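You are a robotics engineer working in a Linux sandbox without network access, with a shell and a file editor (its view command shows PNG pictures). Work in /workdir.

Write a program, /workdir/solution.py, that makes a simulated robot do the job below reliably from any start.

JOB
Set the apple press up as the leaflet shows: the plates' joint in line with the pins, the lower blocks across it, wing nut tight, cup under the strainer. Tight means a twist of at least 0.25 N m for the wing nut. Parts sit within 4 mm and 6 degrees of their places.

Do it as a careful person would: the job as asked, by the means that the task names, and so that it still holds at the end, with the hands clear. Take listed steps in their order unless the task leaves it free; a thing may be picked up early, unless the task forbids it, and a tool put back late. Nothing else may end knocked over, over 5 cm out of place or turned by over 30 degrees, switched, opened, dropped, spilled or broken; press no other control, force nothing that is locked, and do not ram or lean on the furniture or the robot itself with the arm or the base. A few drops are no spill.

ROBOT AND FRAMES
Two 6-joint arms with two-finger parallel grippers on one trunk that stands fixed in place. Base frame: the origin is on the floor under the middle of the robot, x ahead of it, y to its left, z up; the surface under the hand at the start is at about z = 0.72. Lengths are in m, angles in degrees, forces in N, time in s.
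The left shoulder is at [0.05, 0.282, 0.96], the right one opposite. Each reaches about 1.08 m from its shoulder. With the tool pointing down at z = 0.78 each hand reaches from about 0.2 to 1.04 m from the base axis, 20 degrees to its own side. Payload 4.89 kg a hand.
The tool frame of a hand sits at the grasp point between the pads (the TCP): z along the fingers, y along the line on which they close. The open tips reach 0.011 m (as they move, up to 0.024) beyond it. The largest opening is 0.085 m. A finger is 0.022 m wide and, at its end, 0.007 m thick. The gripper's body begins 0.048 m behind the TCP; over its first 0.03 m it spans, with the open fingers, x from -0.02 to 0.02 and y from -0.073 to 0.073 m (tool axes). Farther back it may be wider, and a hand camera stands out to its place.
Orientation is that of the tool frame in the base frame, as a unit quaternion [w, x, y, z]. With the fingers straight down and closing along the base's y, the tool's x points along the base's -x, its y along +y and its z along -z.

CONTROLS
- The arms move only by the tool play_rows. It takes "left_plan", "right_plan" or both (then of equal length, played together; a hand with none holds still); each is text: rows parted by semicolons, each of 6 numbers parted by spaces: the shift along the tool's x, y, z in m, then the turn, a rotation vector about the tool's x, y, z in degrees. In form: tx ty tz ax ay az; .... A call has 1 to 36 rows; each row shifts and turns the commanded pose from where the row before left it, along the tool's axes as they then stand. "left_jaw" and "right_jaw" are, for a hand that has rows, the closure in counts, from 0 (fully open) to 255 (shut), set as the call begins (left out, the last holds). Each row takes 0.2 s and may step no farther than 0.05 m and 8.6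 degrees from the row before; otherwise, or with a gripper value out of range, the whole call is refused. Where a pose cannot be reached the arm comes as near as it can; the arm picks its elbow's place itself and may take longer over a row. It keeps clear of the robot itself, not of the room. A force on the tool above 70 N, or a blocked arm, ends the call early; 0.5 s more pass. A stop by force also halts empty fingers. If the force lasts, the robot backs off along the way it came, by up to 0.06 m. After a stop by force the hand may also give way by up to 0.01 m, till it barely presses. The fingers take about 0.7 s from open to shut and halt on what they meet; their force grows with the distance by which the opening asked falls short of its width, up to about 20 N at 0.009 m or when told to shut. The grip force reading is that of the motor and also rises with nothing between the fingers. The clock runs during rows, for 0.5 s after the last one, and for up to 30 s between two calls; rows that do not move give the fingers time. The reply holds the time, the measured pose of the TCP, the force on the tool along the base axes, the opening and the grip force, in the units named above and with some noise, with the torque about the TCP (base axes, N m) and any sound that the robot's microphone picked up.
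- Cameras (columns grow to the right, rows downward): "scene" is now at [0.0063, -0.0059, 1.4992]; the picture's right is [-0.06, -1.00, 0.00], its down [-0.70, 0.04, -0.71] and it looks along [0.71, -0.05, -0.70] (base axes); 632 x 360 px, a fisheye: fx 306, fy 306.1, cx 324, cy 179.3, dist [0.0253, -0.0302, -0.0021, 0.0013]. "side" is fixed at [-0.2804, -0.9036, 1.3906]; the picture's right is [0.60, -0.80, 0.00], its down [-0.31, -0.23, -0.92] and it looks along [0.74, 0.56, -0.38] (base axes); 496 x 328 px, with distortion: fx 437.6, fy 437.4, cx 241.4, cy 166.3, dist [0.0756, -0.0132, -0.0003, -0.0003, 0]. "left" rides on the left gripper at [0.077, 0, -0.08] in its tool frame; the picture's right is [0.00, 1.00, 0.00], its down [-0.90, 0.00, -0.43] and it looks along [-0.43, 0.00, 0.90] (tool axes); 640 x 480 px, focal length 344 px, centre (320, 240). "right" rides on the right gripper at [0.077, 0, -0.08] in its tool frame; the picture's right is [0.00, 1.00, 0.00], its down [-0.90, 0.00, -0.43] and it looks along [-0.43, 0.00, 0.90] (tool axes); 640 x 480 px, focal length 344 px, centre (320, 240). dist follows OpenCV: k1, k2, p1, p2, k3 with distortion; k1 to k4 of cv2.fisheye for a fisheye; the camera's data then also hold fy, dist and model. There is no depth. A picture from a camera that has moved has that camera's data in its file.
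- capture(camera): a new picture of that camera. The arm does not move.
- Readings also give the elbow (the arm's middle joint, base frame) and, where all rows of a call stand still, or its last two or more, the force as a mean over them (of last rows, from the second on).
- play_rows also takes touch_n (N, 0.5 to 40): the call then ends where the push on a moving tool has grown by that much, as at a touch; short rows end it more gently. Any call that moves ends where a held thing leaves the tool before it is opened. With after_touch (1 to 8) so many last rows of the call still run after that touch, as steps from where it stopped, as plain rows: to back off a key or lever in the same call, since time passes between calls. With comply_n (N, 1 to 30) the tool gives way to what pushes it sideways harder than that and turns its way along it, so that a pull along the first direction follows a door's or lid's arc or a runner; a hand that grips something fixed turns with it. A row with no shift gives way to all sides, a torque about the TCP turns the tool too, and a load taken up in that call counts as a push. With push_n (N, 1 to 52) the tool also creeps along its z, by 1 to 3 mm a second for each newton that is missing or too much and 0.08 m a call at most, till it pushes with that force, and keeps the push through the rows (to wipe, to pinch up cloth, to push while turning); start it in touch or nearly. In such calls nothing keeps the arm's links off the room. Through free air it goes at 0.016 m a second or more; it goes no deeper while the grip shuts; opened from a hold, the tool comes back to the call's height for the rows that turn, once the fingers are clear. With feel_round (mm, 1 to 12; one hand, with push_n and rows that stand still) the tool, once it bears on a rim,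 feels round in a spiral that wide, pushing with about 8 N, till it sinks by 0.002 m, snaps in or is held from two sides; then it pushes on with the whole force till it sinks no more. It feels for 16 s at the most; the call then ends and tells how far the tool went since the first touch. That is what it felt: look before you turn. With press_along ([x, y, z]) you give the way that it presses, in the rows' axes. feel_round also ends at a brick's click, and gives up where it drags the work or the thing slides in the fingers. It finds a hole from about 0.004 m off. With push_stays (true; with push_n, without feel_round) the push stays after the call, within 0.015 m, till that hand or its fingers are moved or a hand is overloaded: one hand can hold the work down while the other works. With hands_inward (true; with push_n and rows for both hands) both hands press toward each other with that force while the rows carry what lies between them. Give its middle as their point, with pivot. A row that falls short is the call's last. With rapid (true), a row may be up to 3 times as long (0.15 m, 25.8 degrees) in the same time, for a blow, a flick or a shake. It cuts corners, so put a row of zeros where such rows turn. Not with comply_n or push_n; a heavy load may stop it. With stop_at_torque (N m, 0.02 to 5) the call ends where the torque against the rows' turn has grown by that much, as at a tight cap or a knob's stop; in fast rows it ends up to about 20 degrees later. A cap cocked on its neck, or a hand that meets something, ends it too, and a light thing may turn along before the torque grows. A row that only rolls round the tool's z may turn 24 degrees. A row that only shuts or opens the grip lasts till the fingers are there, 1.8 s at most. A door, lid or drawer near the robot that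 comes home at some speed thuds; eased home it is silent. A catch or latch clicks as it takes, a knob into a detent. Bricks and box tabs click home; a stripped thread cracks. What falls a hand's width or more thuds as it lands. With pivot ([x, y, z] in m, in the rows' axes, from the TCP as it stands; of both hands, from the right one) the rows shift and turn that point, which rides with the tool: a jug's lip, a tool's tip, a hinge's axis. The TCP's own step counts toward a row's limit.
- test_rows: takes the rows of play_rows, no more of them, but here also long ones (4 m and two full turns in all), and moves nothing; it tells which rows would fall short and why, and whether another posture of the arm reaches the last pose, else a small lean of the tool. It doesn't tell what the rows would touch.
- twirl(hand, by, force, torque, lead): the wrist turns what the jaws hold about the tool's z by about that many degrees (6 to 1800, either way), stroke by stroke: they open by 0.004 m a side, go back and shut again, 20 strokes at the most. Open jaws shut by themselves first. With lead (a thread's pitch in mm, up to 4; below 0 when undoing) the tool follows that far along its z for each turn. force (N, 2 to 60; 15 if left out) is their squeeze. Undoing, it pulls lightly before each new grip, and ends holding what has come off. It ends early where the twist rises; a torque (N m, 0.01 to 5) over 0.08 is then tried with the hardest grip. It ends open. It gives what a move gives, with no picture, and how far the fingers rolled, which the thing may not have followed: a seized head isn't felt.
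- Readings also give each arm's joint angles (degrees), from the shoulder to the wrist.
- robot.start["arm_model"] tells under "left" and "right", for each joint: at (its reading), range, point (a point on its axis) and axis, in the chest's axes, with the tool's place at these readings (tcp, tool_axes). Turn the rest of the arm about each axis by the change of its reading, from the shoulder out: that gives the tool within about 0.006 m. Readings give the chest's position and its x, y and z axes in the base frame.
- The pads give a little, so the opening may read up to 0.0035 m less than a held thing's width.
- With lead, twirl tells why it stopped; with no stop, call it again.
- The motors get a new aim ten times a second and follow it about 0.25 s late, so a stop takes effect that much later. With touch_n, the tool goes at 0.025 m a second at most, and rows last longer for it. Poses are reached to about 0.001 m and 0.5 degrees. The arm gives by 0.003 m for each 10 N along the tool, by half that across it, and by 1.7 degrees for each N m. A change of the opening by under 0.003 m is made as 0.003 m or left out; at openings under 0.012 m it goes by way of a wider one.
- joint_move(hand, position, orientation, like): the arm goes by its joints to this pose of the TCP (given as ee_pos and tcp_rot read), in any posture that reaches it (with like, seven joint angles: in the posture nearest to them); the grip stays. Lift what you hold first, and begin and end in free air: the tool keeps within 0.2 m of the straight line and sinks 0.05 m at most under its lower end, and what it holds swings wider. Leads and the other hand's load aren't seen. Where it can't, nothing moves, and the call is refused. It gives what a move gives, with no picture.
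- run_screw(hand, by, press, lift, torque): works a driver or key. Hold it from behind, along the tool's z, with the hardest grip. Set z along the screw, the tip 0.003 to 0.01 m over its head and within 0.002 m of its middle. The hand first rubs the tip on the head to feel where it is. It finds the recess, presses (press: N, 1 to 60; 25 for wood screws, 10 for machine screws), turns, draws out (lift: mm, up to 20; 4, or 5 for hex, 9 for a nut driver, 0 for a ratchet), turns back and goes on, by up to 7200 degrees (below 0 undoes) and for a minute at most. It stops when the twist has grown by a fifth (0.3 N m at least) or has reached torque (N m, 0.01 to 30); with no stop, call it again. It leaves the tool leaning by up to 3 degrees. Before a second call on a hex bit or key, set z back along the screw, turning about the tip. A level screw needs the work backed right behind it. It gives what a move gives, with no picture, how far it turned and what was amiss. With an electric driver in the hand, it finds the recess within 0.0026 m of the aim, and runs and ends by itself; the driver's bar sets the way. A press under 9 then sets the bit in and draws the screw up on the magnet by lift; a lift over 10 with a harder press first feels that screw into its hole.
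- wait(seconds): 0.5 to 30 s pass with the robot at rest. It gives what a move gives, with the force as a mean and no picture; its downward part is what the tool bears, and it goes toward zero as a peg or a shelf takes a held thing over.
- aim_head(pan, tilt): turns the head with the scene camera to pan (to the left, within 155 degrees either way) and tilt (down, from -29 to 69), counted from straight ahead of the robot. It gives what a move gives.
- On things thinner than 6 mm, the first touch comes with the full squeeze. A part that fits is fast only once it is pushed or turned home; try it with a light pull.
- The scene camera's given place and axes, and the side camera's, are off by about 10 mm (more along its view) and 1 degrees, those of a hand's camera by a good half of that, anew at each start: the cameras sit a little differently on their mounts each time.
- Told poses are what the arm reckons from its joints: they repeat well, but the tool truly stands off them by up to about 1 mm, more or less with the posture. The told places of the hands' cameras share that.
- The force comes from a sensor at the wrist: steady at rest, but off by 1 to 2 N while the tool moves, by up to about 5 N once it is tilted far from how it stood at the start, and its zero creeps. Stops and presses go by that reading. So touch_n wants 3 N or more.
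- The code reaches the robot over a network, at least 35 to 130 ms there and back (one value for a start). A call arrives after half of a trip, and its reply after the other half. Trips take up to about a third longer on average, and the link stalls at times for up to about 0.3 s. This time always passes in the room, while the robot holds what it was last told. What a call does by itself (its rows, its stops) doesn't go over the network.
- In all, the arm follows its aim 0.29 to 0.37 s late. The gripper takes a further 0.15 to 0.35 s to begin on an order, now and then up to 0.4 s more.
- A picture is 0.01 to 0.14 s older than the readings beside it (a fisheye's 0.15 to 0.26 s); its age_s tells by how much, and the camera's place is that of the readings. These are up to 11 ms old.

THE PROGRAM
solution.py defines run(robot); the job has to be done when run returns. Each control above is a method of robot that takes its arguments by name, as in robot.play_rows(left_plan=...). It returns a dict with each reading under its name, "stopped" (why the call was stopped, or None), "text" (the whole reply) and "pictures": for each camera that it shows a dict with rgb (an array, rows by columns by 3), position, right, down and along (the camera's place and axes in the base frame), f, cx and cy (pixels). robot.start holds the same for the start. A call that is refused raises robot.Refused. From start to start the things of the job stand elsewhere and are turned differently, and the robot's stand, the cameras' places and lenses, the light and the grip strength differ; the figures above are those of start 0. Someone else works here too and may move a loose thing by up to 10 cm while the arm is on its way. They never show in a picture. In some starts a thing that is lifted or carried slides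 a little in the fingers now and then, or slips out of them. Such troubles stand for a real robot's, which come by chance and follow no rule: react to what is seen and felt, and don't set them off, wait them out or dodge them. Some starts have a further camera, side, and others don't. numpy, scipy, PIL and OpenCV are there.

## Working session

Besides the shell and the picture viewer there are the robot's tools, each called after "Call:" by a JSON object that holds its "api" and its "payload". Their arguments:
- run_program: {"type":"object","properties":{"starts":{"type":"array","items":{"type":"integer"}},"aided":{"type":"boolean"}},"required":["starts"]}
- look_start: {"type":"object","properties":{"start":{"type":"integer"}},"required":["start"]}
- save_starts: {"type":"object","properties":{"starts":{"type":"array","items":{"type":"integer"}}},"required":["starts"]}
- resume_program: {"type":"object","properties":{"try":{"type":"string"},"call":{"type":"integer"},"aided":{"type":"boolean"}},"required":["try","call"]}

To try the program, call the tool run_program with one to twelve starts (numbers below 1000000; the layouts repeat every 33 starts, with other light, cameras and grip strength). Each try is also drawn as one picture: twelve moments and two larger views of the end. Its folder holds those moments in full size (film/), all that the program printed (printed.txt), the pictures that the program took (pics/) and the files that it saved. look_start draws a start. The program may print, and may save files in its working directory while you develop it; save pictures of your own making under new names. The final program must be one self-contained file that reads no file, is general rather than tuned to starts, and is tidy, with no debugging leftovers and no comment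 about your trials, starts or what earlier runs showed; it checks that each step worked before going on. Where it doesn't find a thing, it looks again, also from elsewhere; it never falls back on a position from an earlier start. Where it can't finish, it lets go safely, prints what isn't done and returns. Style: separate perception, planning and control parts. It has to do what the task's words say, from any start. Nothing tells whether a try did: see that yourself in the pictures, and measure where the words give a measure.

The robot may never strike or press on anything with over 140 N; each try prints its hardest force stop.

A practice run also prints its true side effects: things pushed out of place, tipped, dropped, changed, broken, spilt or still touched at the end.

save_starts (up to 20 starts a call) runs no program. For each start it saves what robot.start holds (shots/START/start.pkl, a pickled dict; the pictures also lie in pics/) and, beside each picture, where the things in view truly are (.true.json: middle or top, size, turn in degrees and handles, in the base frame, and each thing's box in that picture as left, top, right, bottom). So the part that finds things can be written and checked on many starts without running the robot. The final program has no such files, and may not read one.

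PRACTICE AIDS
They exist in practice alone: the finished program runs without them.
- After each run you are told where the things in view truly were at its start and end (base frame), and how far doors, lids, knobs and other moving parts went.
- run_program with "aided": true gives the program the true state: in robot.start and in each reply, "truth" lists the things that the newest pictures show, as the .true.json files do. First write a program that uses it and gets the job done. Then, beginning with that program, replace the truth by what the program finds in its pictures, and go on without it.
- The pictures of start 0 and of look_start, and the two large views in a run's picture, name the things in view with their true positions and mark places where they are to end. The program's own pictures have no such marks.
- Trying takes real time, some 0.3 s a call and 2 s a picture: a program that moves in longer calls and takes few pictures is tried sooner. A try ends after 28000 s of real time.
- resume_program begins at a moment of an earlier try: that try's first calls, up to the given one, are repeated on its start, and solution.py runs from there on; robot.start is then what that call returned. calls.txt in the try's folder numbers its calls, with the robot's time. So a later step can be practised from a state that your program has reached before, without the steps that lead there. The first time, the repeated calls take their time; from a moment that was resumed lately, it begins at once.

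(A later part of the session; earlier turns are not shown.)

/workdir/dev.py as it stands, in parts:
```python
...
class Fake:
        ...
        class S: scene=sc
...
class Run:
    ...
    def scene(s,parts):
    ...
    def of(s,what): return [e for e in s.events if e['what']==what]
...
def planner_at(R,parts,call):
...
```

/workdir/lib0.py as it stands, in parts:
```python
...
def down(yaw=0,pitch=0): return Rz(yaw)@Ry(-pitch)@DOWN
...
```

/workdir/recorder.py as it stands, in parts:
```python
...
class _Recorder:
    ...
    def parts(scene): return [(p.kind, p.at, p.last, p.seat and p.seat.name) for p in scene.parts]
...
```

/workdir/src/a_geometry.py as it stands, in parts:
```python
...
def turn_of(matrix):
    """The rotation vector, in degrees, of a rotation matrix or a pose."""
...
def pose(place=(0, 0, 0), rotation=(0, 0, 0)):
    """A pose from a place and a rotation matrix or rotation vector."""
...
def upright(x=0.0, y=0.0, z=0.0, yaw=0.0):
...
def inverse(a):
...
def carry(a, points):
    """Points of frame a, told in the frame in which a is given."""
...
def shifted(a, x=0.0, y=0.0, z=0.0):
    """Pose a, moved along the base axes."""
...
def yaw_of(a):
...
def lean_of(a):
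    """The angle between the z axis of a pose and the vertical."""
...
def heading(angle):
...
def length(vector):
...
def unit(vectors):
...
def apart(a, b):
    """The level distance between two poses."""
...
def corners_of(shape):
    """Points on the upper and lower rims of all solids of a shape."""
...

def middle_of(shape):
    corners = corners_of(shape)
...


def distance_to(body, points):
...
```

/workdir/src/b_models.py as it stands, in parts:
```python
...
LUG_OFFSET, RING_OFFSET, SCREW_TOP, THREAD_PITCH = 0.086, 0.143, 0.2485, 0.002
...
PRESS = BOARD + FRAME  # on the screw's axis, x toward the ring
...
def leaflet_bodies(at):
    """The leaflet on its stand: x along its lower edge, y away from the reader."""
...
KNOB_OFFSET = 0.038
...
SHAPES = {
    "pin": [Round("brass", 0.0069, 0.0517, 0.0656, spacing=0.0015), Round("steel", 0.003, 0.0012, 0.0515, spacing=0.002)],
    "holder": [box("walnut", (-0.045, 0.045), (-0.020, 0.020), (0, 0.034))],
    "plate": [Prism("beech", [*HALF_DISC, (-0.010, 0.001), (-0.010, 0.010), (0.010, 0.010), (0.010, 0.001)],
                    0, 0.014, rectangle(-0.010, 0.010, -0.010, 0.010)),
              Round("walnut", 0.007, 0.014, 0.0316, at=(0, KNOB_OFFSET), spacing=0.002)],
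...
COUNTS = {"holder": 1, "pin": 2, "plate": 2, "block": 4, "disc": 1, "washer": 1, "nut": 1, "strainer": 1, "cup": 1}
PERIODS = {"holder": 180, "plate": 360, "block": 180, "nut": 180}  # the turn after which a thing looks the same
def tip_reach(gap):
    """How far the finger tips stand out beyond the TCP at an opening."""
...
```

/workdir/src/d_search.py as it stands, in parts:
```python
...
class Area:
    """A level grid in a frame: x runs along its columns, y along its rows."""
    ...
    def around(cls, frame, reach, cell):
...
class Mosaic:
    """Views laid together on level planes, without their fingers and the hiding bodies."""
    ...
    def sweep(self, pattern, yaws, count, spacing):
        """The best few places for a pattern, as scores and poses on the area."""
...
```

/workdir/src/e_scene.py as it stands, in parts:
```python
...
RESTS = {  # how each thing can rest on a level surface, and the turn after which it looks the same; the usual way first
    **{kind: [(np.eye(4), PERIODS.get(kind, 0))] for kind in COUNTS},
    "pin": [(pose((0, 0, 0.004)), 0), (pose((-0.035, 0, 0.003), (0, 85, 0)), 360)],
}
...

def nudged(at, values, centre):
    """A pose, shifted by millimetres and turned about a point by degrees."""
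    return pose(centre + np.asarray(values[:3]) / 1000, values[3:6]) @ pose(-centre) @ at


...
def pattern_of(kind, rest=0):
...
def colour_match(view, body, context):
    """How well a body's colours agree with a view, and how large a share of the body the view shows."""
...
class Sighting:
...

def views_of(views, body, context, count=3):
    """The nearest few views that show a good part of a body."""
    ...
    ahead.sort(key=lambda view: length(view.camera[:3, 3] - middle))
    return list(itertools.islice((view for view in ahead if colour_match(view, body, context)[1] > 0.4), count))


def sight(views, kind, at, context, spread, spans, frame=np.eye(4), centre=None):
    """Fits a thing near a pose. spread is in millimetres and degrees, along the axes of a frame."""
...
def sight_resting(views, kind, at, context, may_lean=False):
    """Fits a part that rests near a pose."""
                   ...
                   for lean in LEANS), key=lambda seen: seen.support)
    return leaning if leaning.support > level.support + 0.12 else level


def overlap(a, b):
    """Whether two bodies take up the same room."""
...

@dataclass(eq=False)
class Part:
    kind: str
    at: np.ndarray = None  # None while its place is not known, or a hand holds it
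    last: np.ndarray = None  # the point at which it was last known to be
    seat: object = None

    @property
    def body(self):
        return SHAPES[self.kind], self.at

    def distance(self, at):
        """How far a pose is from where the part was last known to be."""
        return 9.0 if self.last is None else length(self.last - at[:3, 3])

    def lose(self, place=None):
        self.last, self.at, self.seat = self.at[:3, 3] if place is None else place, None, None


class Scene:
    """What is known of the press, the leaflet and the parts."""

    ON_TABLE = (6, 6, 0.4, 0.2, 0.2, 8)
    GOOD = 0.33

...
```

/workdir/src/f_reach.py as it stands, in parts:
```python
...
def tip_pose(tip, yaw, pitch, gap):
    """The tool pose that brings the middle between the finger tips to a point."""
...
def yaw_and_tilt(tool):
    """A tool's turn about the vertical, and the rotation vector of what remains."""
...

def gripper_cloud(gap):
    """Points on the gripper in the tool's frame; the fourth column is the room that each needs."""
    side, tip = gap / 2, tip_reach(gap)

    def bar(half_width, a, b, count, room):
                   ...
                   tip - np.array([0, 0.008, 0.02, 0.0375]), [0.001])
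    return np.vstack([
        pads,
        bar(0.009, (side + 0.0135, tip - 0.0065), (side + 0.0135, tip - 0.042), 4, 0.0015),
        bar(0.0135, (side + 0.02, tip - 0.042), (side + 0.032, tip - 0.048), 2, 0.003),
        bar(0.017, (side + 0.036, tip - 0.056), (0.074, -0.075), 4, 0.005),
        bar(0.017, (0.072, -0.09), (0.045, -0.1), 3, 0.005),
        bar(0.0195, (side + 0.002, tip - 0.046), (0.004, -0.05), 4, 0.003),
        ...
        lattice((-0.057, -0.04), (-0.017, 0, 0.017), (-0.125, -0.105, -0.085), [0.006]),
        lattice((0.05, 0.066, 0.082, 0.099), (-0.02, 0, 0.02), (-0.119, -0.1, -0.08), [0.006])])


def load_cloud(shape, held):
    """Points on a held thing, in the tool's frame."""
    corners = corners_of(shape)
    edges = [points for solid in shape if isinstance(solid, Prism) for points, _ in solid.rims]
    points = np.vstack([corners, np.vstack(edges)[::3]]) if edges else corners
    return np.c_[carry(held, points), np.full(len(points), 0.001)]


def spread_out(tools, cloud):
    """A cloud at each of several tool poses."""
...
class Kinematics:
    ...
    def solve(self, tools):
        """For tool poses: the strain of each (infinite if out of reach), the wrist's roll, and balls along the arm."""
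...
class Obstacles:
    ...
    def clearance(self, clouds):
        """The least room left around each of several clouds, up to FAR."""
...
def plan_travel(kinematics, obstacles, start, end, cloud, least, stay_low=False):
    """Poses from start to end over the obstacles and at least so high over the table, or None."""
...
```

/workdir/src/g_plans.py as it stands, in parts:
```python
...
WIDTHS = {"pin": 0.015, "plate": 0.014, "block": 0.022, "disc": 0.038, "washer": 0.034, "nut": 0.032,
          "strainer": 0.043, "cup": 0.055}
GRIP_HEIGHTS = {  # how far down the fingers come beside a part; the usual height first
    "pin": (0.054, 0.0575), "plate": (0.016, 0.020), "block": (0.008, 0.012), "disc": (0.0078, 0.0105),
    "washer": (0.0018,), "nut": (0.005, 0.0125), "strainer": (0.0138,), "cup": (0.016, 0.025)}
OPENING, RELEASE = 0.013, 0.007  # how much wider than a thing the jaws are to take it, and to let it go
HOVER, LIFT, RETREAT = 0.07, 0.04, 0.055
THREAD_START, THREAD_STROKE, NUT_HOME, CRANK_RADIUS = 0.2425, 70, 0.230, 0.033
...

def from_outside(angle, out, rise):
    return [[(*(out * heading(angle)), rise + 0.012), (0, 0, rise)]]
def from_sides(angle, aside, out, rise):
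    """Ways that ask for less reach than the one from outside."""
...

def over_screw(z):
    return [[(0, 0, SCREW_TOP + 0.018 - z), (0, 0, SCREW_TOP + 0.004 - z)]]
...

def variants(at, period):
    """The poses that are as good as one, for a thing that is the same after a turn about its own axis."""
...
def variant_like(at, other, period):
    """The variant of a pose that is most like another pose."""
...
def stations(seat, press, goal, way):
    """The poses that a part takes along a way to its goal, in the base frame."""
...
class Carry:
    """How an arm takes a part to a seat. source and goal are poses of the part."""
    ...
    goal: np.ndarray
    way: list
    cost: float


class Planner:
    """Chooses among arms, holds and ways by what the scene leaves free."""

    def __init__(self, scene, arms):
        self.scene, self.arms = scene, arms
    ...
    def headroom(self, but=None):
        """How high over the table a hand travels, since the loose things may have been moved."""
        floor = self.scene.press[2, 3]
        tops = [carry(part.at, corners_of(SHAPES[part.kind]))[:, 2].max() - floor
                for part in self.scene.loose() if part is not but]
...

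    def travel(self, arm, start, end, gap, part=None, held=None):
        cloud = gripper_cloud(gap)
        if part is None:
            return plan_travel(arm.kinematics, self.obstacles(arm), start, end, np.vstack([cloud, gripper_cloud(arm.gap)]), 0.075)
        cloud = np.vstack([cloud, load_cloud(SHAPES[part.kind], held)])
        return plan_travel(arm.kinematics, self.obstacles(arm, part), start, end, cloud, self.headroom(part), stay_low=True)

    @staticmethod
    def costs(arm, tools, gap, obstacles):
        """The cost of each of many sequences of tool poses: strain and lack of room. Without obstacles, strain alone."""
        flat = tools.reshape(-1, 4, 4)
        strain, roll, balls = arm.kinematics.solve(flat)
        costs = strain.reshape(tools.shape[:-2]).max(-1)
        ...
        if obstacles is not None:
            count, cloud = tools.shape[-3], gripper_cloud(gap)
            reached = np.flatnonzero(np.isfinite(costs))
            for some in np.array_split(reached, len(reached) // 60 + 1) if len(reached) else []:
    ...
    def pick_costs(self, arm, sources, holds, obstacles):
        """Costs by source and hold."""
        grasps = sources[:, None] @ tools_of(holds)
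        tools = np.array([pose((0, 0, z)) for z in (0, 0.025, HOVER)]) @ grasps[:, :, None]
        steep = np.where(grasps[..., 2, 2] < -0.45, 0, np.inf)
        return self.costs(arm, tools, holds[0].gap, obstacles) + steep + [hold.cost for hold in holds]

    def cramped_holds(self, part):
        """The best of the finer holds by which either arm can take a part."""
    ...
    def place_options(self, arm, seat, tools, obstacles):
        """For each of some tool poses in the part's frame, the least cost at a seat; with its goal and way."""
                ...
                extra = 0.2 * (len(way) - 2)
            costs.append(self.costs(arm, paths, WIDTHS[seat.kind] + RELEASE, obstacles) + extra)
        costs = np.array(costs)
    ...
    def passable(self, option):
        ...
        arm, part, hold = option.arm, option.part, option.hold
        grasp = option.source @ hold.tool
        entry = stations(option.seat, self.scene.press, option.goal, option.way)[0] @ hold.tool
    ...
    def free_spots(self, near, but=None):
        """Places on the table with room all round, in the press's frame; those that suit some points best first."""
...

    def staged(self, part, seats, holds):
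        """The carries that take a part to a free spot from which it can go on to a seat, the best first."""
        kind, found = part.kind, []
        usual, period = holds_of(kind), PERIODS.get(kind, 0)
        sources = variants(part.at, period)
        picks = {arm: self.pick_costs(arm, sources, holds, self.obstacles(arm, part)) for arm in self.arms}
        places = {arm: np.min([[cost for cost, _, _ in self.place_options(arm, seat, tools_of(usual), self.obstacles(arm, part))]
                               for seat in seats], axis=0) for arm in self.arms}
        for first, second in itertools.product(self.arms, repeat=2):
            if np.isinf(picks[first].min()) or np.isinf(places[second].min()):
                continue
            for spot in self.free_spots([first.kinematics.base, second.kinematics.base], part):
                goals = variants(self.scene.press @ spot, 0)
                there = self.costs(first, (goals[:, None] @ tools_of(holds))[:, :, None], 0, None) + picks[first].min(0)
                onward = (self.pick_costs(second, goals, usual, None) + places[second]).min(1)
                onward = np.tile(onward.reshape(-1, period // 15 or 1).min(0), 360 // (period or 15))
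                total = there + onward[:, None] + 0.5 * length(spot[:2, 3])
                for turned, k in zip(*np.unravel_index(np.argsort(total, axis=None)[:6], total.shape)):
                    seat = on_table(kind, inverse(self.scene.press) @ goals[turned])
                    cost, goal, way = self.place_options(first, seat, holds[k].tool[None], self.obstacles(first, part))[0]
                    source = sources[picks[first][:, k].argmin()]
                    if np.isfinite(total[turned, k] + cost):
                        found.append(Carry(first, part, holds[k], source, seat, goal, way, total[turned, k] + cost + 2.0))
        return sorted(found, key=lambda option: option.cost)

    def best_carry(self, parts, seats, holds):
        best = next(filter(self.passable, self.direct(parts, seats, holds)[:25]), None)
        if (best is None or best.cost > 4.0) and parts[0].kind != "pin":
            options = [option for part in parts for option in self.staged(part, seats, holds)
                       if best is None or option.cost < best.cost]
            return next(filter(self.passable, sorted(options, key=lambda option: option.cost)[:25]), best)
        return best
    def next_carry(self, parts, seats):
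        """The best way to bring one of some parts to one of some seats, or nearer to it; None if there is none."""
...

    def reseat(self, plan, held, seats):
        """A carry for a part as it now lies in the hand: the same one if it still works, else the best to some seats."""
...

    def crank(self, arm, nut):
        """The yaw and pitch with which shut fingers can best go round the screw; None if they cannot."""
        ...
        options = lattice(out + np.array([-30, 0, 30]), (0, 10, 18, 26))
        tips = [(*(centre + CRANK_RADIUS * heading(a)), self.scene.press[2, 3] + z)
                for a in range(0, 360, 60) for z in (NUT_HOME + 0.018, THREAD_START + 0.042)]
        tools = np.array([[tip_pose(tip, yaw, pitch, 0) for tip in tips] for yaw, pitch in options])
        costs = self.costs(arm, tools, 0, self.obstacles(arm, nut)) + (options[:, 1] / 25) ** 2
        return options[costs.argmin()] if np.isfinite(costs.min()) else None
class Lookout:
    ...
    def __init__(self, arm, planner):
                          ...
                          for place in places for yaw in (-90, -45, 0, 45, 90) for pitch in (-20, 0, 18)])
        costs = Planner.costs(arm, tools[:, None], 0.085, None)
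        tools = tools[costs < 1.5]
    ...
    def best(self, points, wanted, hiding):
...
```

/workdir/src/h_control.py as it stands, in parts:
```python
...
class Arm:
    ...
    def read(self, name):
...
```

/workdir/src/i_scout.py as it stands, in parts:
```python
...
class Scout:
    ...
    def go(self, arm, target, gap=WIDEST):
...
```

```bash
cd /workdir; cp -r src tmp/src_022; python - <<'E'
def edit(f,*pairs):
    s=open(f).read()
    for a,b in pairs:
        assert s.count(a)==1,(f,a,s.count(a))
        s=s.replace(a,b)
    open(f,'w').write(s)
def between(f,a,b,new):
    s=open(f).read(); i=s.index(a); j=s.index(b,i) if b else len(s)
    open(f,'w').write(s[:i]+new+s[j:])

edit('src/a_geometry.py',('''def middle_of(shape):''','''def outline_of(shape):
    """The corners of a shape, and points along its straight edges."""
    edges = [points[::3] for solid in shape if isinstance(solid, Prism) for points, _ in solid.rims]
    return np.vstack([corners_of(shape), *edges])


def middle_of(shape):'''))

# ---- perception
edit('src/e_scene.py',
('leaning.support > level.support + 0.12','leaning.support > level.support + 0.22'),
('''

def nudged(''','''LEDGES = [(0.011, 0.24), (0.0905, 0.11), (0.145, 0.08), (0.159, 0.08), (0.1645, 0.09), (0.181, 0.06),
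          (0.203, 0.06), (0.221, 0.04)]  # the heights at which a thing may lie on the press, and how far from the screw


def nudged('''))
between('src/e_scene.py','def overlap(a, b):',None,'''def sight_threaded(views, kind, at, context):
    """Fits a part that a hole or the screw keeps upright and in line: all that can be amiss is its height."""
    return max((sight(views, kind, shifted(at, z=rise), context, (0.8, 0.8, 4, 0.3, 0.3, 6), [9, 5, 2.5])
                for rise in (0, 0.006, 0.012, 0.02)), key=lambda seen: seen.score)


def overlap(a, b):
    """Whether two bodies take up the same room."""
    def inner_points(shape, at):
        return carry(at, 0.7 * corners_of(shape[:1]) + 0.3 * middle_of(shape[:1]))
    return min(distance_to(a, inner_points(*b)).min(), distance_to(b, inner_points(*a)).min()) < -0.0005


@dataclass(eq=False)
class Part:
    kind: str
    at: np.ndarray = None  # None while its place is not known, or a hand holds it
    last: np.ndarray = None  # the point at which it was last known to be
    seat: object = None
    fallen: bool = False  # it has left a hand, and may lie on anything
    searches: int = 0  # how often it has been looked for in vain

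    @property
    def body(self):
        return SHAPES[self.kind], self.at

    def distance(self, at):
        """How far a pose is from where the part was last known to be."""
        return 9.0 if self.last is None else length(self.last - at[:3, 3])

    def lose(self, place=None):
        """Forgets the pose of the part; with a place, it has fallen from there."""
        self.last, self.fallen = (self.at[:3, 3], self.fallen) if place is None else (place, True)
        self.at, self.seat, self.searches = None, None, 0


class Scene:
    """What is known of the press, the leaflet and the parts."""

    GOOD, SURE = 0.33, 0.45  # the least scores for a part on the bare table, and anywhere else

    def __init__(self, press):
        self.press, self.leaflet = press, None
        self.parts = [Part(kind) for kind, count in COUNTS.items() for _ in range(count)]

    @property
    def floor(self):
        return self.press[2, 3]

    def fixtures(self):
        return [(PRESS, self.press), *([] if self.leaflet is None else leaflet_bodies(self.leaflet)[:1])]

    def bodies(self, but=None):
        return self.fixtures() + [part.body for part in self.parts if part.at is not None and part is not but]

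    def loose(self, kind=None):
        return [part for part in self.parts if part.at is not None and part.seat is None and kind in (None, part.kind)]

    def missing(self, kind=None):
        return [part for part in self.parts if part.at is None and kind in (None, part.kind)]

    def in_view(self, views, point, reach):
        """The loose parts near a point that some views ought to show."""
        return [part for part in self.loose() if length(part.at[:2, 3] - point[:2]) < reach
                and views_of(views, part.body, self.bodies(part), share=0.55)]

    def table_around(self, point, reach):
        return Area.around(upright(*point[:2], self.floor), reach, 0.002)

    def seeds(self, mosaic, kind):
        """The poses at which a mosaic may show a kind of part."""
        return [at @ rest for index, (rest, period) in enumerate(RESTS[kind])
                for score, at in mosaic.sweep(pattern_of(kind, index), np.arange(0, max(period, 1), 12),
                                              len(self.missing(kind)) + 3, 0.02) if score > 0.15]

    def detect(self, views, area, doubted=()):
        """Searches an area of the table for the missing parts, and for some whose places are in doubt."""
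        hints = [(part.kind, part.at) for part in doubted]
        for part in doubted:
            part.lose()
        mosaic = Mosaic(views, area, self.fixtures())
        for kind in filter(self.missing, COUNTS):
            self.adopt(kind, views, self.seeds(mosaic, kind), [at for name, at in hints if name == kind])

    def detect_fallen(self, views, kind, likely):
        """Searches the press for a fallen part, and tries some likely poses."""
        seeds = list(likely)
        for height, reach in LEDGES:
            above = [solid for solid in PRESS if solid.high > height + 0.03]
            area = Area.around(shifted(self.press, z=height), reach, 0.002)
            seeds += self.seeds(Mosaic(views, area, [(above, self.press), *self.fixtures()[1:]]), kind)
        self.adopt(kind, views, [at for at in seeds if abs(self.air_under(kind, at)) < 0.012])

    def air_under(self, kind, at):
        """How far a part at a pose is from touching anything; below 0 if it reaches into something."""
        points = carry(at, outline_of(SHAPES[kind]))
        return min(points[:, 2].min() - self.floor, *(distance_to(body, points).min() for body in self.bodies()))

    def taken(self, kind, at):
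        return any(overlap((SHAPES[kind], at), part.body) for part in self.parts
                   if part.at is not None and {kind, part.kind} != {"pin", "holder"})

    def believable(self, kind, seen):
        if self.taken(kind, seen.at):
            return False
        if any(length(seen.at[2] - shifted(rest, z=self.floor)[2]) < 0.02 and seen.at[2, 3] < self.floor + 0.007
               for rest, _ in RESTS[kind]):
            return seen.score > self.GOOD
        return seen.score > self.SURE and abs(self.air_under(kind, seen.at)) < 0.0045

    def adopt(self, kind, views, seeds, hints=()):
        """Takes the seeds that fit best for the missing parts of a kind. Hints are earlier poses: glare cannot refute them."""
        def fitted(at, may_lean):
            showing = [] if self.taken(kind, at) else views_of(views, (SHAPES[kind], at), context)
            return sight_resting(showing, kind, at, context, may_lean) if showing else Sighting(at, 0.0, 0.0)

        context = self.bodies()
        sightings = [fitted(at, False) for at in [*hints, *seeds]]
        for seen, at in zip(sightings, hints):
            if apart(seen.at, at) < 0.004:
                seen.colour = max(seen.colour, 0.8)
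        if any(part.fallen for part in self.missing(kind)):
            sightings += [fitted(seen.at, True) for seen in sorted(sightings, key=lambda seen: -seen.score)[:5]]
        for seen in sorted(sightings, key=lambda seen: -seen.score):
            if self.missing(kind) and self.believable(kind, seen):
                min(self.missing(kind), key=lambda part: part.distance(seen.at)).at = seen.at
''')
edit('src/e_scene.py',('def views_of(views, body, context, count=3):','def views_of(views, body, context, count=3, share=0.4):'),
('colour_match(view, body, context)[1] > 0.4), count))','colour_match(view, body, context)[1] > share), count))'))

# ---- reach
edit('src/f_reach.py',
('''def gripper_cloud(gap):
    """Points on the gripper in the tool's frame; the fourth column is the room that each needs."""
    side, tip = gap / 2, tip_reach(gap)
''','''def gripper_cloud(gap, cramped=False):
    """Points on the gripper in the tool's frame; the fourth column is the room that each needs, less if cramped."""
    side, tip, knuckle = gap / 2, tip_reach(gap), 0.0634 + gap / 8
'''),
('''    return np.vstack([
        pads,''','''    cloud = np.vstack([
        pads,'''),
('(0.074, -0.075), 4','(knuckle, -0.075), 4'),('(0.072, -0.09)','(knuckle - 0.002, -0.09)'),
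('''(-0.119, -0.1, -0.08), [0.006])])
''','''(-0.119, -0.1, -0.08), [0.006])])
    if cramped:
        cloud[:, 3] = np.minimum(cloud[:, 3], 0.002)
    return cloud
'''))
between('src/f_reach.py','def load_cloud','def spread_out','''def load_cloud(shape, held):
    """Points on a held thing, in the tool's frame."""
    points = carry(held, outline_of(shape))
    return np.c_[points, np.full(len(points), 0.001)]


''')

# ---- plans
f='src/g_plans.py'
between(f,'@dataclass(eq=False)\nclass Seat','def from_outside','''@dataclass(eq=False)
class Seat:
    """Where a part is to go. Each way is a list of offsets that lead to it, all in the press's frame."""
    name: str
    kind: str
    at: np.ndarray
    ways: list
    period: float = 0  # the turn after which the part sits just as well; 0 for any
    slack: float = 0  # the part is let go so far above the seat
    leeway: float = 0.006  # a part that touches less than so far above that point has gone in
    stroke: float = 0  # the part is then turned so far clockwise
    threaded: bool = False  # a hole or the screw keeps the part in line
    covered: bool = False  # the hand has to leave the way it came
    final: bool = True

    def miss(self, press, at):
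        """How far a part at a pose is from the seat, as a share of what the job allows."""
        off = inverse(variant_like(press @ self.at, at, self.period)) @ at
        middle = middle_of(SHAPES[self.kind])
        shift = (carry(off, middle) - middle) * ((0.6, 0.6, 0.8) if self.threaded else 1)
        return max(length(shift) / 0.004, length(turn_of(off)) / 6)


''')
between(f,'def over_screw','def variants','''def on_screw(name, kind, z, **more):
    ways = [[(0, 0, SCREW_TOP + 0.018 - z), (0, 0, SCREW_TOP + 0.004 - z)]]
    return Seat(name, kind, upright(z=z), ways, leeway=max(THREAD_START - 0.004 - z, 0.0028), threaded=True, **more)


def on_table(kind, at, period):
    return Seat(f"the {kind} on a free spot", kind, at, [[(0, 0, HOVER), (0, 0, 0.016)]], period and 360, leeway=0.02, final=False)


STEPS = [  # in the leaflet's order
    [Seat(f"the pin {side} the spout", "pin", upright(x, 0, 0.105), [[(0, 0, 0.076), (0, 0, 0.056)]],
          slack=0.004, leeway=0.005, threaded=True)
     for side, x in (("by", LUG_OFFSET), ("opposite", -LUG_OFFSET))],
    [Seat(f"the {side} half plate", "plate", upright(0, 0, 0.145, yaw),
          from_outside(yaw + 90, 0.035, 0.03) + from_sides(yaw + 90, 0.1, 0.011, 0.031), 360)
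     for side, yaw in (("rear", 0), ("front", 180))],
    [Seat(f"the {side} lower block", "block", upright(*(0.033 * heading(a)), 0.159, 90), from_outside(a, 0.025, 0.024), 180)
     for side, a in (("right", 0), ("left", 180))],
    [Seat(f"the {side} upper block", "block", upright(*(0.033 * heading(a)), 0.181, 0),
          from_outside(a, 0.025, 0.012) + from_sides(a, 0.08, 0, 0.008), 180)
     for side, a in (("rear", 90), ("front", 270))],
    [on_screw("the pressure disc", "disc", 0.203)],
    [on_screw("the washer", "washer", 0.221)],
    [on_screw("the wing nut", "nut", THREAD_START, stroke=THREAD_STROKE)],
    [Seat("the strainer", "strainer", upright(RING_OFFSET, 0, 0.0685), from_outside(0, 0.025, 0.034))],
    [Seat("the cup", "cup", upright(RING_OFFSET, 0, 0.012),
          [[(*(0.085 * heading(a)), 0.028), (*(0.07 * heading(a)), 0.0035), (0, 0, 0.0035)] for a in (-75, -50, -25, 0, 25, 50)],
          covered=True)],
]


@dataclass
class Hold:
    tool: np.ndarray  # in the part's frame
    contact: np.ndarray
    cost: float
    width: float
    cramped: bool

    @property
    def gap(self):
        """The opening with which the hand comes down."""
        return self.width + (RELEASE if self.cramped else OPENING)


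@cache
def holds_of(kind, cramped=False):
    """The ways to hold a kind of part, but for those that follow from its symmetry.

    The set for cramped places is finer, leans farther, and comes down with a narrower opening.
    """
    def hold(x, y, lowest, yaw, pitch, lead=0.007, cost=0.0):
        ahead = np.array([x, y]) + lead * np.clip(pitch / 25, -1, 1) * heading(yaw)
        tip = (*ahead, lowest + 0.011 * abs(np.sin(np.radians(pitch))))
        return Hold(tip_pose(tip, yaw, pitch, WIDTHS[kind]), np.array([x, y, lowest + 0.005]),
                    cost + (pitch / (32 if pitch > 0 or cramped else 22)) ** 2, WIDTHS[kind], cramped)

    def lying(x, z, pitch, cost):
        return Hold(tip_pose((x, 0, z), 0, pitch, WIDTHS[kind]), np.array([0, 0, 0.058]), cost, WIDTHS[kind], cramped)

    pitches = range(-60, 61, 6) if cramped else (-25, -12, 0, 10, 20, 30, 40, 48)
    heights = GRIP_HEIGHTS[kind] if cramped or kind in ("pin", "cup") else GRIP_HEIGHTS[kind][:1]
    yaws = (0, 5, 10) if cramped else (0,)
    if kind == "pin":
        holds = [hold(0, 0, z, yaw, pitch, 0.005, 85 * (z - heights[0])) for z in heights for yaw in yaws for pitch in pitches]
        holds += [lying(x, z, pitch, (pitch / 32) ** 2) for x, z, pitch in ((-0.002, 0.052, 42), (-0.001, 0.0525, 52), (0.0005, 0.054, 62))]
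        if cramped:
            holds += [lying(0.0048 - 0.011 * abs(np.sin(np.radians(lean))), 0.058 + along + 0.006 * np.clip(lean / 30, -1, 1),
                            85 + lean, (lean / 32) ** 2 + abs(along) * 50)
                      for lean in range(-40, 41, 8) for along in (-0.007, 0, 0.007)]
        return holds
    if kind == "plate":
        return [hold(0, KNOB_OFFSET, z, yaw + step, pitch, 0.005)
                for z in heights for yaw in yaws for step in range(0, 360, 15) for pitch in (*pitches, 55)]
    if kind == "block":
        return [hold(x, 0, z, 0, pitch, 0, 0.6 * (x / 0.03) ** 2) for z in heights for x in np.arange(-0.033, 0.034, 0.0055)
                for pitch in (*pitches, 55) if abs(x - 0.008 * np.tan(np.radians(pitch))) < 0.0345]
    if kind == "cup":
        return [hold(0, 0, z, yaw, pitch, 0.009, -0.5 * (pitch / 32) ** 2)
                for z in heights for yaw in yaws for pitch in (*pitches, 56) if cramped or pitch >= 0]
    if kind == "nut" and cramped:
        yaws = (-15, 0, 15)
    return [hold(0, 0, z, yaw, pitch) for z in heights for yaw in yaws for pitch in pitches]


def tools_of(holds):
    return np.array([hold.tool for hold in holds])


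''')
edit(f,('''    way: list
    cost: float
''','''    way: list
    cost: float
    held: np.ndarray = None  # the pose of the part in the tool's frame

    def route(self, press):
        """The poses of the tool along the way."""
        return [at @ inverse(self.held) for at in stations(self.seat, press, self.goal, self.way)]
'''),
('''        floor = self.scene.press[2, 3]
        tops = [carry(part.at, corners_of(SHAPES[part.kind]))[:, 2].max() - floor''','''        tops = [carry(part.at, corners_of(SHAPES[part.kind]))[:, 2].max() - self.scene.floor'''),
('def costs(arm, tools, gap, obstacles):','def costs(arm, tools, cloud=None, obstacles=None):'),
('count, cloud = tools.shape[-3], gripper_cloud(gap)\n            reached = np.flatnonzero(np.isfinite(costs))','count, reached = tools.shape[-3], np.flatnonzero(np.isfinite(costs))'),
('        return self.costs(arm, tools, holds[0].gap, obstacles) + steep','        cloud = gripper_cloud(holds[0].gap, holds[0].cramped)\n        return self.costs(arm, tools, cloud, obstacles) + steep'),
('self.costs(arm, paths, WIDTHS[seat.kind] + RELEASE, obstacles)','self.costs(arm, paths, gripper_cloud(WIDTHS[seat.kind] + RELEASE), obstacles)'),
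('self.costs(arm, tools, 0, self.obstacles(arm, nut))','self.costs(arm, tools, gripper_cloud(0), self.obstacles(arm, nut))'),
('Planner.costs(arm, tools[:, None], 0.085, None)','Planner.costs(arm, tools[:, None])'),
('(best is None or best.cost > 4.0) and parts[0].kind != "pin"','best is None or (best.cost > 4.0 and parts[0].kind != "pin")'),
('self.scene.press[2, 3] + z)','self.scene.floor + z)'),
)
between(f,'    def travel(self','    @staticmethod','''    def travel(self, arm, start, end, gap, part=None, held=None):
        """A path for a hand that is empty or holds a part; None if there is none."""
        obstacles = self.obstacles(arm, part)
        for cramped in (False, True):
            more = gripper_cloud(arm.gap, cramped) if part is None else load_cloud(SHAPES[part.kind], held)
            path = plan_travel(arm.kinematics, obstacles, start, end, np.vstack([gripper_cloud(gap, cramped), more]),
                               0.075 if part is None else self.headroom(part), stay_low=part is not None)
            if path is not None:
                return path
        return None

''')
between(f,'    def staged(self','    def best_carry','''    def staged(self, part, seats, holds):
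        """The carries that take a part to a free spot from which it can go on to a seat, the best first."""
        kind, press, found = part.kind, self.scene.press, []
        usual, (rest, period) = holds_of(kind), RESTS[kind][-1]
        sources = variants(part.at, PERIODS.get(kind, 0))
        picks = {arm: self.pick_costs(arm, sources, holds, self.obstacles(arm, part)) for arm in self.arms}
        places = {arm: np.min([[cost for cost, _, _ in self.place_options(arm, seat, tools_of(usual), self.obstacles(arm, part))]
                               for seat in seats], axis=0) for arm in self.arms}
        for first, second in itertools.product(self.arms, repeat=2):
            if np.isinf(picks[first].min()) or np.isinf(places[second].min()):
                continue
            for spot in self.free_spots([first.kinematics.base, second.kinematics.base], part):
                goals = variants(press @ spot, 0) @ rest
                there = self.pick_costs(first, goals, holds, None) + picks[first].min(0) - [hold.cost for hold in holds]
                onward = (self.pick_costs(second, goals, usual, None) + places[second]).min(1)
                onward = np.tile(onward.reshape(-1, period // 15 or 1).min(0), 360 // (period or 15))
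                total = there + onward[:, None] + 0.5 * length(spot[:2, 3])
                for turned, k in zip(*np.unravel_index(np.argsort(total, axis=None)[:6], total.shape)):
                    seat = on_table(kind, inverse(press) @ goals[turned], period)
                    cost, goal, way = self.place_options(first, seat, holds[k].tool[None], self.obstacles(first, part))[0]
                    source = sources[picks[first][:, k].argmin()]
                    if np.isfinite(total[turned, k] + cost):
                        found.append(Carry(first, part, holds[k], source, seat, goal, way, total[turned, k] + cost + 2.0))
        return sorted(found, key=lambda option: option.cost)

    def landings(self, arm, kind):
        """Seats on free spots of the table, for a part that has to be put down."""
        return [on_table(kind, spot @ upright(yaw=yaw) @ rest, period) for spot in self.free_spots([arm.kinematics.base])[:3]
                for rest, period in RESTS[kind] for yaw in range(0, period and 360 or 1, 30)]

''')
between(f,'    def reseat(self','    def crank(','''    def reroute(self, plan, seats):
        """Suits a carry to how its part now lies in the hand. It stays as it is while that works, else it gets the
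        best way to one of some seats. Returns whether there is any."""
        same = replace(plan.seat, at=inverse(self.scene.press) @ plan.goal, ways=[plan.way], period=360)
        tool, obstacles = inverse(plan.held)[None], self.obstacles(plan.arm)
        if plan.seat in seats and np.isfinite(self.place_options(plan.arm, same, tool, obstacles)[0][0]):
            return True
        options = [(*self.place_options(plan.arm, seat, tool, obstacles)[0], seat) for seat in seats]
        cost, *best = min(options, key=lambda option: option[0], default=(np.inf,))
        if np.isfinite(cost):
            plan.goal, plan.way, plan.seat = best
        return bool(np.isfinite(cost))

''')
E
time python tmp/s2.py 27 2 7 28 0 2>&1 | tail -8 | cut -c1-300
```

```text
27 22s pinL20:1.4 pin:none plaL10:1.0 pla>>L20:5.3 plaR40:3.3 bloR20:1.9 bloR20:1.8 bloR0:1.4 bloR20:2.0 DISC:NOWAY wasR10:1.1 nutR10:0.5 crank[26, 18] strR0:1.3 cupR30:1.3
2 48s pinL10:1.3 pinL10:1.7 plaL10:0.4 pla>>R36:4.3 plaR0:0.4 bloR20:1.7 bloR20:1.8 bloR10:1.3 bloR0:1.6 disL0:0.3 wasR10:1.1 nutR0:0.6 crank[0, 0] strR0:1.4 cupR30:1.6
7 32s pinL10:1.3 pinL20:2.2 plaL12:1.2 pla>>L48:6.4 plaR0:1.7 bloR20:1.8 bloR20:1.8 bloR10:1.4 bloR10:1.6 disR0:0.3 wasR10:1.3 nutR10:0.7 crank[18, 10] strR0:1.4 cupR30:1.2
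28 37s pinL10:1.3 pinR10:1.6 plaL10:0.6 pla>>L10:2.9 plaR0:1.0 bloR20:1.8 bloR20:1.8 bloR10:1.3 bloR10:1.3 disL10:0.4 wasR10:1.2 nutR0:1.4 crank[10, 10] strR0:1.4 cupR30:1.3
0 28s pinL10:1.4 pinL10:2.0 plaL10:0.3 plaL30:2.5 bloR20:1.9 bloR20:1.8 bloR10:1.2 bloR10:1.7 disL10:0.5 wasR10:1.2 nutR10:1.2 crank[10, 10] strR10:1.9 cupR30:1.2
real	2m49.902s
user	3m54.696s
sys	0m1.911s
```

```bash
cd /workdir; cat > tmp/b7.py <<'E'
import sys; sys.path.insert(0,'/workdir/tmp')
from s2 import *
sc=world(27); S=sc.scene; P=sc.planner; part=S.loose('disc')[0]
print('disc in press',(inverse(S.press)@part.at)[:3,3].round(4),'press',S.press[:3,3].round(3),yaw_of(S.press))
for seats in STEPS[:4]:
    for s in seats:
        c=S.loose(s.kind)
        if c: c[0].at,c[0].seat=S.press@s.at,s
holds=holds_of('disc',True); src=variants(part.at,0)
for arm in sc.arms:
    ob=P.obstacles(arm,part); G=src[:,None]@tools_of(holds); cloud=gripper_cloud(holds[0].gap,True)
    T=np.array([pose((0,0,z)) for z in (0,.025,HOVER)])@G[:,:,None]; ok=np.isfinite(P.costs(arm,T)); res=[]
    for i,j in zip(*np.nonzero(ok)):
        room=ob.clearance(np.concatenate([spread_out(T[i,j],cloud),arm.kinematics.solve(T[i,j])[2]],1))
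        res.append((room.min(),room,i,j))
    res.sort(key=lambda r:-r[0]); print(arm.hand,len(res))
    for m,room,i,j in res[:5]:
        pts=np.concatenate([spread_out(T[i,j],cloud),arm.kinematics.solve(T[i,j])[2]],1); k=room.argmin()
        each=ob.clearance(pts[k][:,None]); w=each.argmin()
        print((room*1e3).round(1),'yaw',round(yaw_and_tilt(G[i,j])[0]),yaw_and_tilt(G[i,j])[1].round(),'worst',cloud[w].round(3) if w<len(cloud) else 'arm',carry(inverse(S.press),pts[k][w,:3]).round(3))
print(len(P.cramped_holds(part)))
E
python tmp/b7.py
```

```text
disc in press [-0.038  0.179  0.   ] press [ 0.844 -0.056  0.72 ] -90.00000000000001
left 95
[-0.8 -0.4  4.2] yaw -42 [ -0. -48.  -0.] worst [ 0.    -0.067 -0.09   0.002] [-0.04   0.077  0.092]
[-0.8 -0.4  4.2] yaw 138 [-0. 48.  0.] worst [ 0.     0.067 -0.09   0.002] [-0.04   0.077  0.092]
[-2.2 -0.4 -1.3] yaw -37 [ -0. -48.  -0.] worst arm [-0.135  0.051  0.167]
[-2.2 -0.4 -1.3] yaw 143 [ 0. 48. -0.] worst arm [-0.135  0.051  0.167]
[-1.1 -2.8  4.4] yaw 128 [ 0. 60. -0.] worst [ 0.     0.066 -0.061  0.002] [-0.05   0.087  0.087]
right 182
[-25.6 -25.6 -10.4] yaw 58 [ -0. -48.  -0.] worst arm [ 0.133 -0.003  0.139]
[-25.6 -25.6 -10.4] yaw -122 [ 0. 48. -0.] worst arm [ 0.133 -0.003  0.139]
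[-26.1 -25.8 -12.2] yaw 58 [ -0. -48.  -0.] worst arm [ 0.133 -0.003  0.136]
[-26.1 -25.8 -12.2] yaw -122 [ 0. 48. -0.] worst arm [ 0.133 -0.003  0.136]
[-31.2 -32.5 -18.1] yaw -127 [-0. 48.  0.] worst arm [ 0.124 -0.013  0.16 ]
0
```

```bash
cd /workdir; cat > tmp/b8.py <<'E'
import sys; sys.path.insert(0,'/workdir')
from dev import *
R=Run('022_start27'); e=R.of('take')[-1]
S,P,arms=planner_at(R,e['parts'],e['call'])
for a in arms: a.aim=P.homes[a]
print([(p.kind,None if p.at is None else (inverse(S.press)@p.at)[:3,3].round(3),None if p.at is None else round(yaw_of(inverse(S.press)@p.at))) for p in S.parts if p.kind in('pin','disc')])
S2=R.scene(R.of('detect')[-1]['after']); print([(None if p.at is None else (inverse(S.press)@p.at)[:3].round(3)) for p in S2.parts if p.kind=='pin'])
S,P,arms=planner_at(R,R.of('detect')[-1]['after'],e['call'])
for a in arms: a.aim=P.homes[a]
def show(p): print(None if p is None else (p.arm.hand,p.seat.name,round(p.cost,1),round(180-lean_of(p.source@p.hold.tool)),p.hold.cramped,(inverse(S.press)@p.goal)[:3,3].round(3)),round(time.time()-t))
if S.loose('pin'):
    for _ in range(2):
        t=time.time(); p=P.next_carry(S.loose('pin'),[s for s in STEPS[0] if all(q.seat is not s for q in S.parts)]); show(p)
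        if p is None or p.seat.final: break
        p.part.at=p.goal
for seats in STEPS[:4]:
    for s in seats:
        c=S.loose(s.kind)
        if c and all(q.seat is not s for q in S.parts): c[0].at,c[0].seat=S.press@s.at,s
t=time.time(); show(P.next_carry(S.loose('disc'),STEPS[4]))
E
python tmp/b8.py
```

```text
[('pin', array([-0.134, -0.022,  0.003]), 103), ('pin', array([-0.391, -0.066,  0.004]), 90), ('disc', array([-0.037,  0.186, -0.   ]), 0)]
[array([[-0.019, -0.975, -0.22 , -0.134],
       [ 0.085, -0.221,  0.972, -0.022],
       [-0.996, -0.   ,  0.087,  0.003]]), array([[ 0.   , -1.   ,  0.001, -0.391],
       [ 1.   ,  0.   , -0.   , -0.065],
       [ 0.   ,  0.001,  1.   ,  0.004]])]
('left', 'the pin opposite the spout', np.float64(1.4), 20, False, array([-0.086, -0.   ,  0.105])) 2
None 1
```

```bash
cd /workdir; cat > tmp/b9.py <<'E'
import sys; sys.path.insert(0,'/workdir')
from dev import *
def why(P,arms,part,holds,n=4):
    S=P.scene; src=variants(part.at,PERIODS.get(part.kind,0))
    for arm in arms:
        ob=P.obstacles(arm,part); G=src[:,None]@tools_of(holds); cloud=gripper_cloud(holds[0].gap,True)
        T=np.array([pose((0,0,z)) for z in (0,.025,HOVER)])@G[:,:,None]; ok=np.isfinite(P.costs(arm,T))&(G[...,2,2]<-.45); res=[]
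        for i,j in zip(*np.nonzero(ok)):
            room=ob.clearance(np.concatenate([spread_out(T[i,j],cloud),arm.kinematics.solve(T[i,j])[2]],1))
            res.append((room.min(),room,i,j))
        res.sort(key=lambda r:-r[0]); print(arm.hand,len(res))
        for m,room,i,j in res[:n]:
            pts=np.concatenate([spread_out(T[i,j],cloud),arm.kinematics.solve(T[i,j])[2]],1); k=room.argmin()
            each=ob.clearance(pts[k][:,None]); w=each.argmin()
            print((room*1e3).round(1),'yaw',round(yaw_and_tilt(G[i,j])[0]),yaw_and_tilt(G[i,j])[1].round(),'worst',cloud[w].round(3) if w<len(cloud) else 'arm',carry(inverse(S.press),pts[k][w,:3]).round(3))
def show(S,p): print(None if p is None else (p.arm.hand,p.seat.name,round(p.cost,1),round(180-lean_of(p.source@p.hold.tool)),p.hold.cramped,(inverse(S.press)@p.goal)[:3,3].round(3)))
if __name__=='__main__':
    R=Run('022_start27'); e=R.of('take')[-1]
    S,P,arms=planner_at(R,R.of('detect')[-1]['after'],e['call'])
    for a in arms: a.aim=P.homes[a]
    pins=S.loose('pin'); pins[1].at,pins[1].seat=S.press@STEPS[0][1].at,STEPS[0][1]
    for _ in range(2):
        t=time.time(); p=P.next_carry(pins[:1],STEPS[0][:1]); show(S,p); print(time.time()-t)
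        if p is None: why(P,arms,pins[0],holds_of('pin',True))
        if p is None or p.seat.final: break
        p.part.at=p.goal
    for seats in STEPS[:4]:
        for s in seats:
            c=S.loose(s.kind)
            if c and all(q.seat is not s for q in S.parts): c[0].at,c[0].seat=S.press@s.at,s
    print(S.press[:3,3]); why(P,arms[:1],S.loose('disc')[0],holds_of('disc',True),8)
E
python tmp/b9.py
```

```text
None
1.924842357635498
left 149
[-1.2  9.2 12. ] yaw 12 [-15.  -8.  -0.] worst [0.011 0.018 0.025 0.001] [-0.163  0.029 -0.   ]
[-1.2  5.1 12. ] yaw 13 [-15. -16.  -0.] worst [ 0.017 -0.06  -0.06   0.002] [-0.104  0.013  0.097]
[-1.3 12.  12. ] yaw 11 [-15.  -0.   0.] worst [0.011 0.018 0.025 0.001] [-0.162  0.028 -0.   ]
[-1.4 12.  12. ] yaw 10 [-15.   8.  -0.] worst [-0.011  0.018  0.025  0.001] [-0.166  0.048 -0.001]
right 78
[-4.  -3.1  1.3] yaw 13 [ -0. -16.   0.] worst [ 0.    -0.06  -0.06   0.002] [-0.084  0.028  0.089]
[-5.2 -5.2 -0.6] yaw 13 [ -0. -16.   0.] worst [ 0.017 -0.066 -0.075  0.002] [-0.072  0.003  0.097]
[-5.9 -5.9 -5.1] yaw 13 [ -0. -40.   0.] worst [ 0.017 -0.047 -0.031  0.002] [-0.092  0.003  0.043]
[-5.5 -6.1 -6.1] yaw 13 [ -0. -40.   0.] worst [ 0.    -0.066 -0.075  0.002] [-0.071 -0.001  0.113]
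[ 0.83801345 -0.05517296  0.72072072]
left 86
[-2.5 -0.9 10.7] yaw 130 [ 0. 54.  0.] worst [ 0.017  0.067 -0.09   0.002] [-0.05   0.087  0.097]
[-2.9 -2.6  6.9] yaw 135 [ 0. 60. -0.] worst [ 0.017  0.056 -0.095  0.002] [-0.058  0.085  0.094]
[-3.4 -2.6  6.8] yaw 140 [ 0. 54. -0.] worst [ 0.017  0.069 -0.075  0.002] [-0.024  0.094  0.088]
[-1.4 -3.4  5.4] yaw 140 [ 0. 60. -0.] worst [-0.017  0.056 -0.095  0.002] [-0.06   0.07   0.089]
[-3.4 -3.6 11.9] yaw -50 [ -0. -54.  -0.] worst [ 0.017 -0.069 -0.075  0.002] [-0.055  0.08   0.088]
[-3.4 -3.6 11.9] yaw 130 [ 0. 54.  0.] worst [-0.017  0.069 -0.075  0.002] [-0.055  0.08   0.088]
[-3.7 -2.8 12. ] yaw 135 [ 0. 48. -0.] worst [ 0.017  0.069 -0.075  0.002] [-0.026  0.099  0.097]
[-3.7 -2.8 12. ] yaw -45 [ -0. -48.  -0.] worst [-0.017 -0.069 -0.075  0.002] [-0.026  0.099  0.097]
```

```bash
cd /workdir; cat > tmp/ed.py <<'E'
def edit(f,*pairs):
    s=open(f).read()
    for a,b in pairs:
        assert s.count(a)==1,(f,a,s.count(a))
        s=s.replace(a,b)
    open(f,'w').write(s)
def between(f,a,b,new):
    s=open(f).read(); i=s.index(a); j=s.index(b,i) if b else len(s)
    open(f,'w').write(s[:i]+new+s[j:])
E
python - <<'E'
import sys; sys.path.insert(0,'tmp')
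from ed import *
f='src/g_plans.py'
between(f,'@dataclass\nclass Hold','def variants','''@dataclass
class Hold:
    """How the tool stands in a part's frame while it holds the part."""
    tool: np.ndarray
    contact: np.ndarray
    cost: float
    gap: float  # the opening with which the hand comes down
    cramped: bool
    roll: float = 0.0  # the hand comes down leaning so far to one side; the part follows it once it is lifted

    @cached_property
    def grasp(self):
        """How the tool stands in the part's frame as the fingers shut."""
        ahead = unit(np.cross(self.tool[:3, 1], (0, 0, 1)))
        return nudged(self.tool, (0, 0, 500 * (self.gap + 0.014) * np.sin(np.radians(abs(self.roll))), *(self.roll * ahead)),
                      self.contact)


@cache
def holds_of(kind, cramped=False):
    """The ways to hold a kind of part, but for those that follow from its symmetry.

    The set for cramped places is finer, leans farther, and comes down with a narrower opening.
    """
    width = WIDTHS[kind]
    gap = width + (RELEASE if cramped else OPENING)

    def hold(x, y, lowest, yaw, pitch, lead=0.007, cost=0.0):
        ahead = np.array([x, y]) + lead * np.clip(pitch / 25, -1, 1) * heading(yaw)
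        tip = (*ahead, lowest + 0.011 * abs(np.sin(np.radians(pitch))))
        return Hold(tip_pose(tip, yaw, pitch, width), np.array([x, y, lowest + 0.005]),
                    cost + (pitch / (32 if pitch > 0 or cramped else 22)) ** 2, gap, cramped)

    def lying(x, z, pitch, cost):
        return Hold(tip_pose((x, 0, z), 0, pitch, width), np.array([0, 0, 0.058]), cost, gap, cramped)

    pitches = range(-60, 61, 6) if cramped else (-25, -12, 0, 10, 20, 30, 40, 48)
    heights = GRIP_HEIGHTS[kind] if cramped or kind in ("pin", "cup") else GRIP_HEIGHTS[kind][:1]
    yaws = (0, 5, 10) if cramped else (0,)
    if kind == "pin":
        holds = [hold(0, 0, z, yaw, pitch, 0.005, 85 * (z - heights[0])) for z in heights for yaw in yaws for pitch in pitches]
        holds += [lying(x, z, pitch, (pitch / 32) ** 2)
                  for x, z, pitch in ((-0.002, 0.052, 42), (-0.001, 0.0525, 52), (0.0005, 0.054, 62))]
        return holds + [lying(x - 0.011 * abs(np.sin(np.radians(lean))), 0.058 + along + 0.006 * np.clip(lean / 30, -1, 1),
                              85 + lean, (lean / 32) ** 2 + 50 * abs(along) - 200 * (x - 0.0048))
                        for x in (0.0048, 0.002) for lean in range(-40, 41, 8) for along in (-0.006, 0, 0.006) if cramped]
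    if kind == "plate":
        holds = [hold(0, KNOB_OFFSET, z, yaw + step, pitch, 0.005)
                 for z in heights for yaw in yaws for step in range(0, 360, 15) for pitch in (*pitches, 55)]
    elif kind == "block":
        holds = [hold(x, 0, z, 0, pitch, 0, 0.6 * (x / 0.03) ** 2) for z in heights for x in np.arange(-0.033, 0.034, 0.0055)
                 for pitch in (*pitches, 55) if abs(x - 0.008 * np.tan(np.radians(pitch))) < 0.0345]
    elif kind == "cup":
        holds = [hold(0, 0, z, yaw, pitch, 0.009, -0.5 * (pitch / 32) ** 2)
                 for z in heights for yaw in yaws for pitch in (*pitches, 56) if cramped or pitch >= 0]
    else:
        yaws = (-15, 0, 15) if kind == "nut" and cramped else yaws
        holds = [hold(0, 0, z, yaw, pitch) for z in heights for yaw in yaws for pitch in pitches]
    lowest = [one for one in holds if cramped and kind in ("disc", "block", "nut") and one.contact[2] < heights[0] + 0.006]
    return holds + [replace(one, roll=roll, cost=one.cost + 1.5) for one in lowest for roll in (-5, 5)]


def tools_of(holds):
    return np.array([hold.tool for hold in holds])


''')
edit(f,('grasps = sources[:, None] @ tools_of(holds)','grasps = sources[:, None] @ np.array([hold.grasp for hold in holds])'),
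('grasp = option.source @ hold.tool','grasp = option.source @ hold.grasp'))
edit('tmp/b9.py',('G=src[:,None]@tools_of(holds)','G=src[:,None]@np.array([h.grasp for h in holds])'),
("    print(S.press[:3,3]); why(P,arms[:1],S.loose('disc')[0],holds_of('disc',True),8)","    why(P,arms[:1],S.loose('disc')[0],holds_of('disc',True),3); t=time.time(); show(S,P.next_carry(S.loose('disc'),STEPS[4])); print(time.time()-t)"))
E
python tmp/b9.py
```

```text
('left', 'the pin on a free spot', np.float64(4.3), 17, True, array([ 0.022, -0.27 ,  0.003]))
4.096520662307739
('right', 'the pin by the spout', np.float64(3.0), 43, False, array([0.086, 0.   , 0.105]))
1.303161382675171
left 173
[-1.4 -0.7 12. ] yaw 138 [ 6. 54.  0.] worst [ 0.     0.067 -0.09   0.002] [-0.053  0.083  0.091]
[-2.5 -0.9 10.7] yaw 130 [ 0. 54.  0.] worst [ 0.017  0.067 -0.09   0.002] [-0.05   0.087  0.097]
[-2.6 -2.1  8. ] yaw 128 [-6. 54. -0.] worst [ 0.017  0.056 -0.095  0.002] [-0.056  0.087  0.097]
None
1.358006477355957
```

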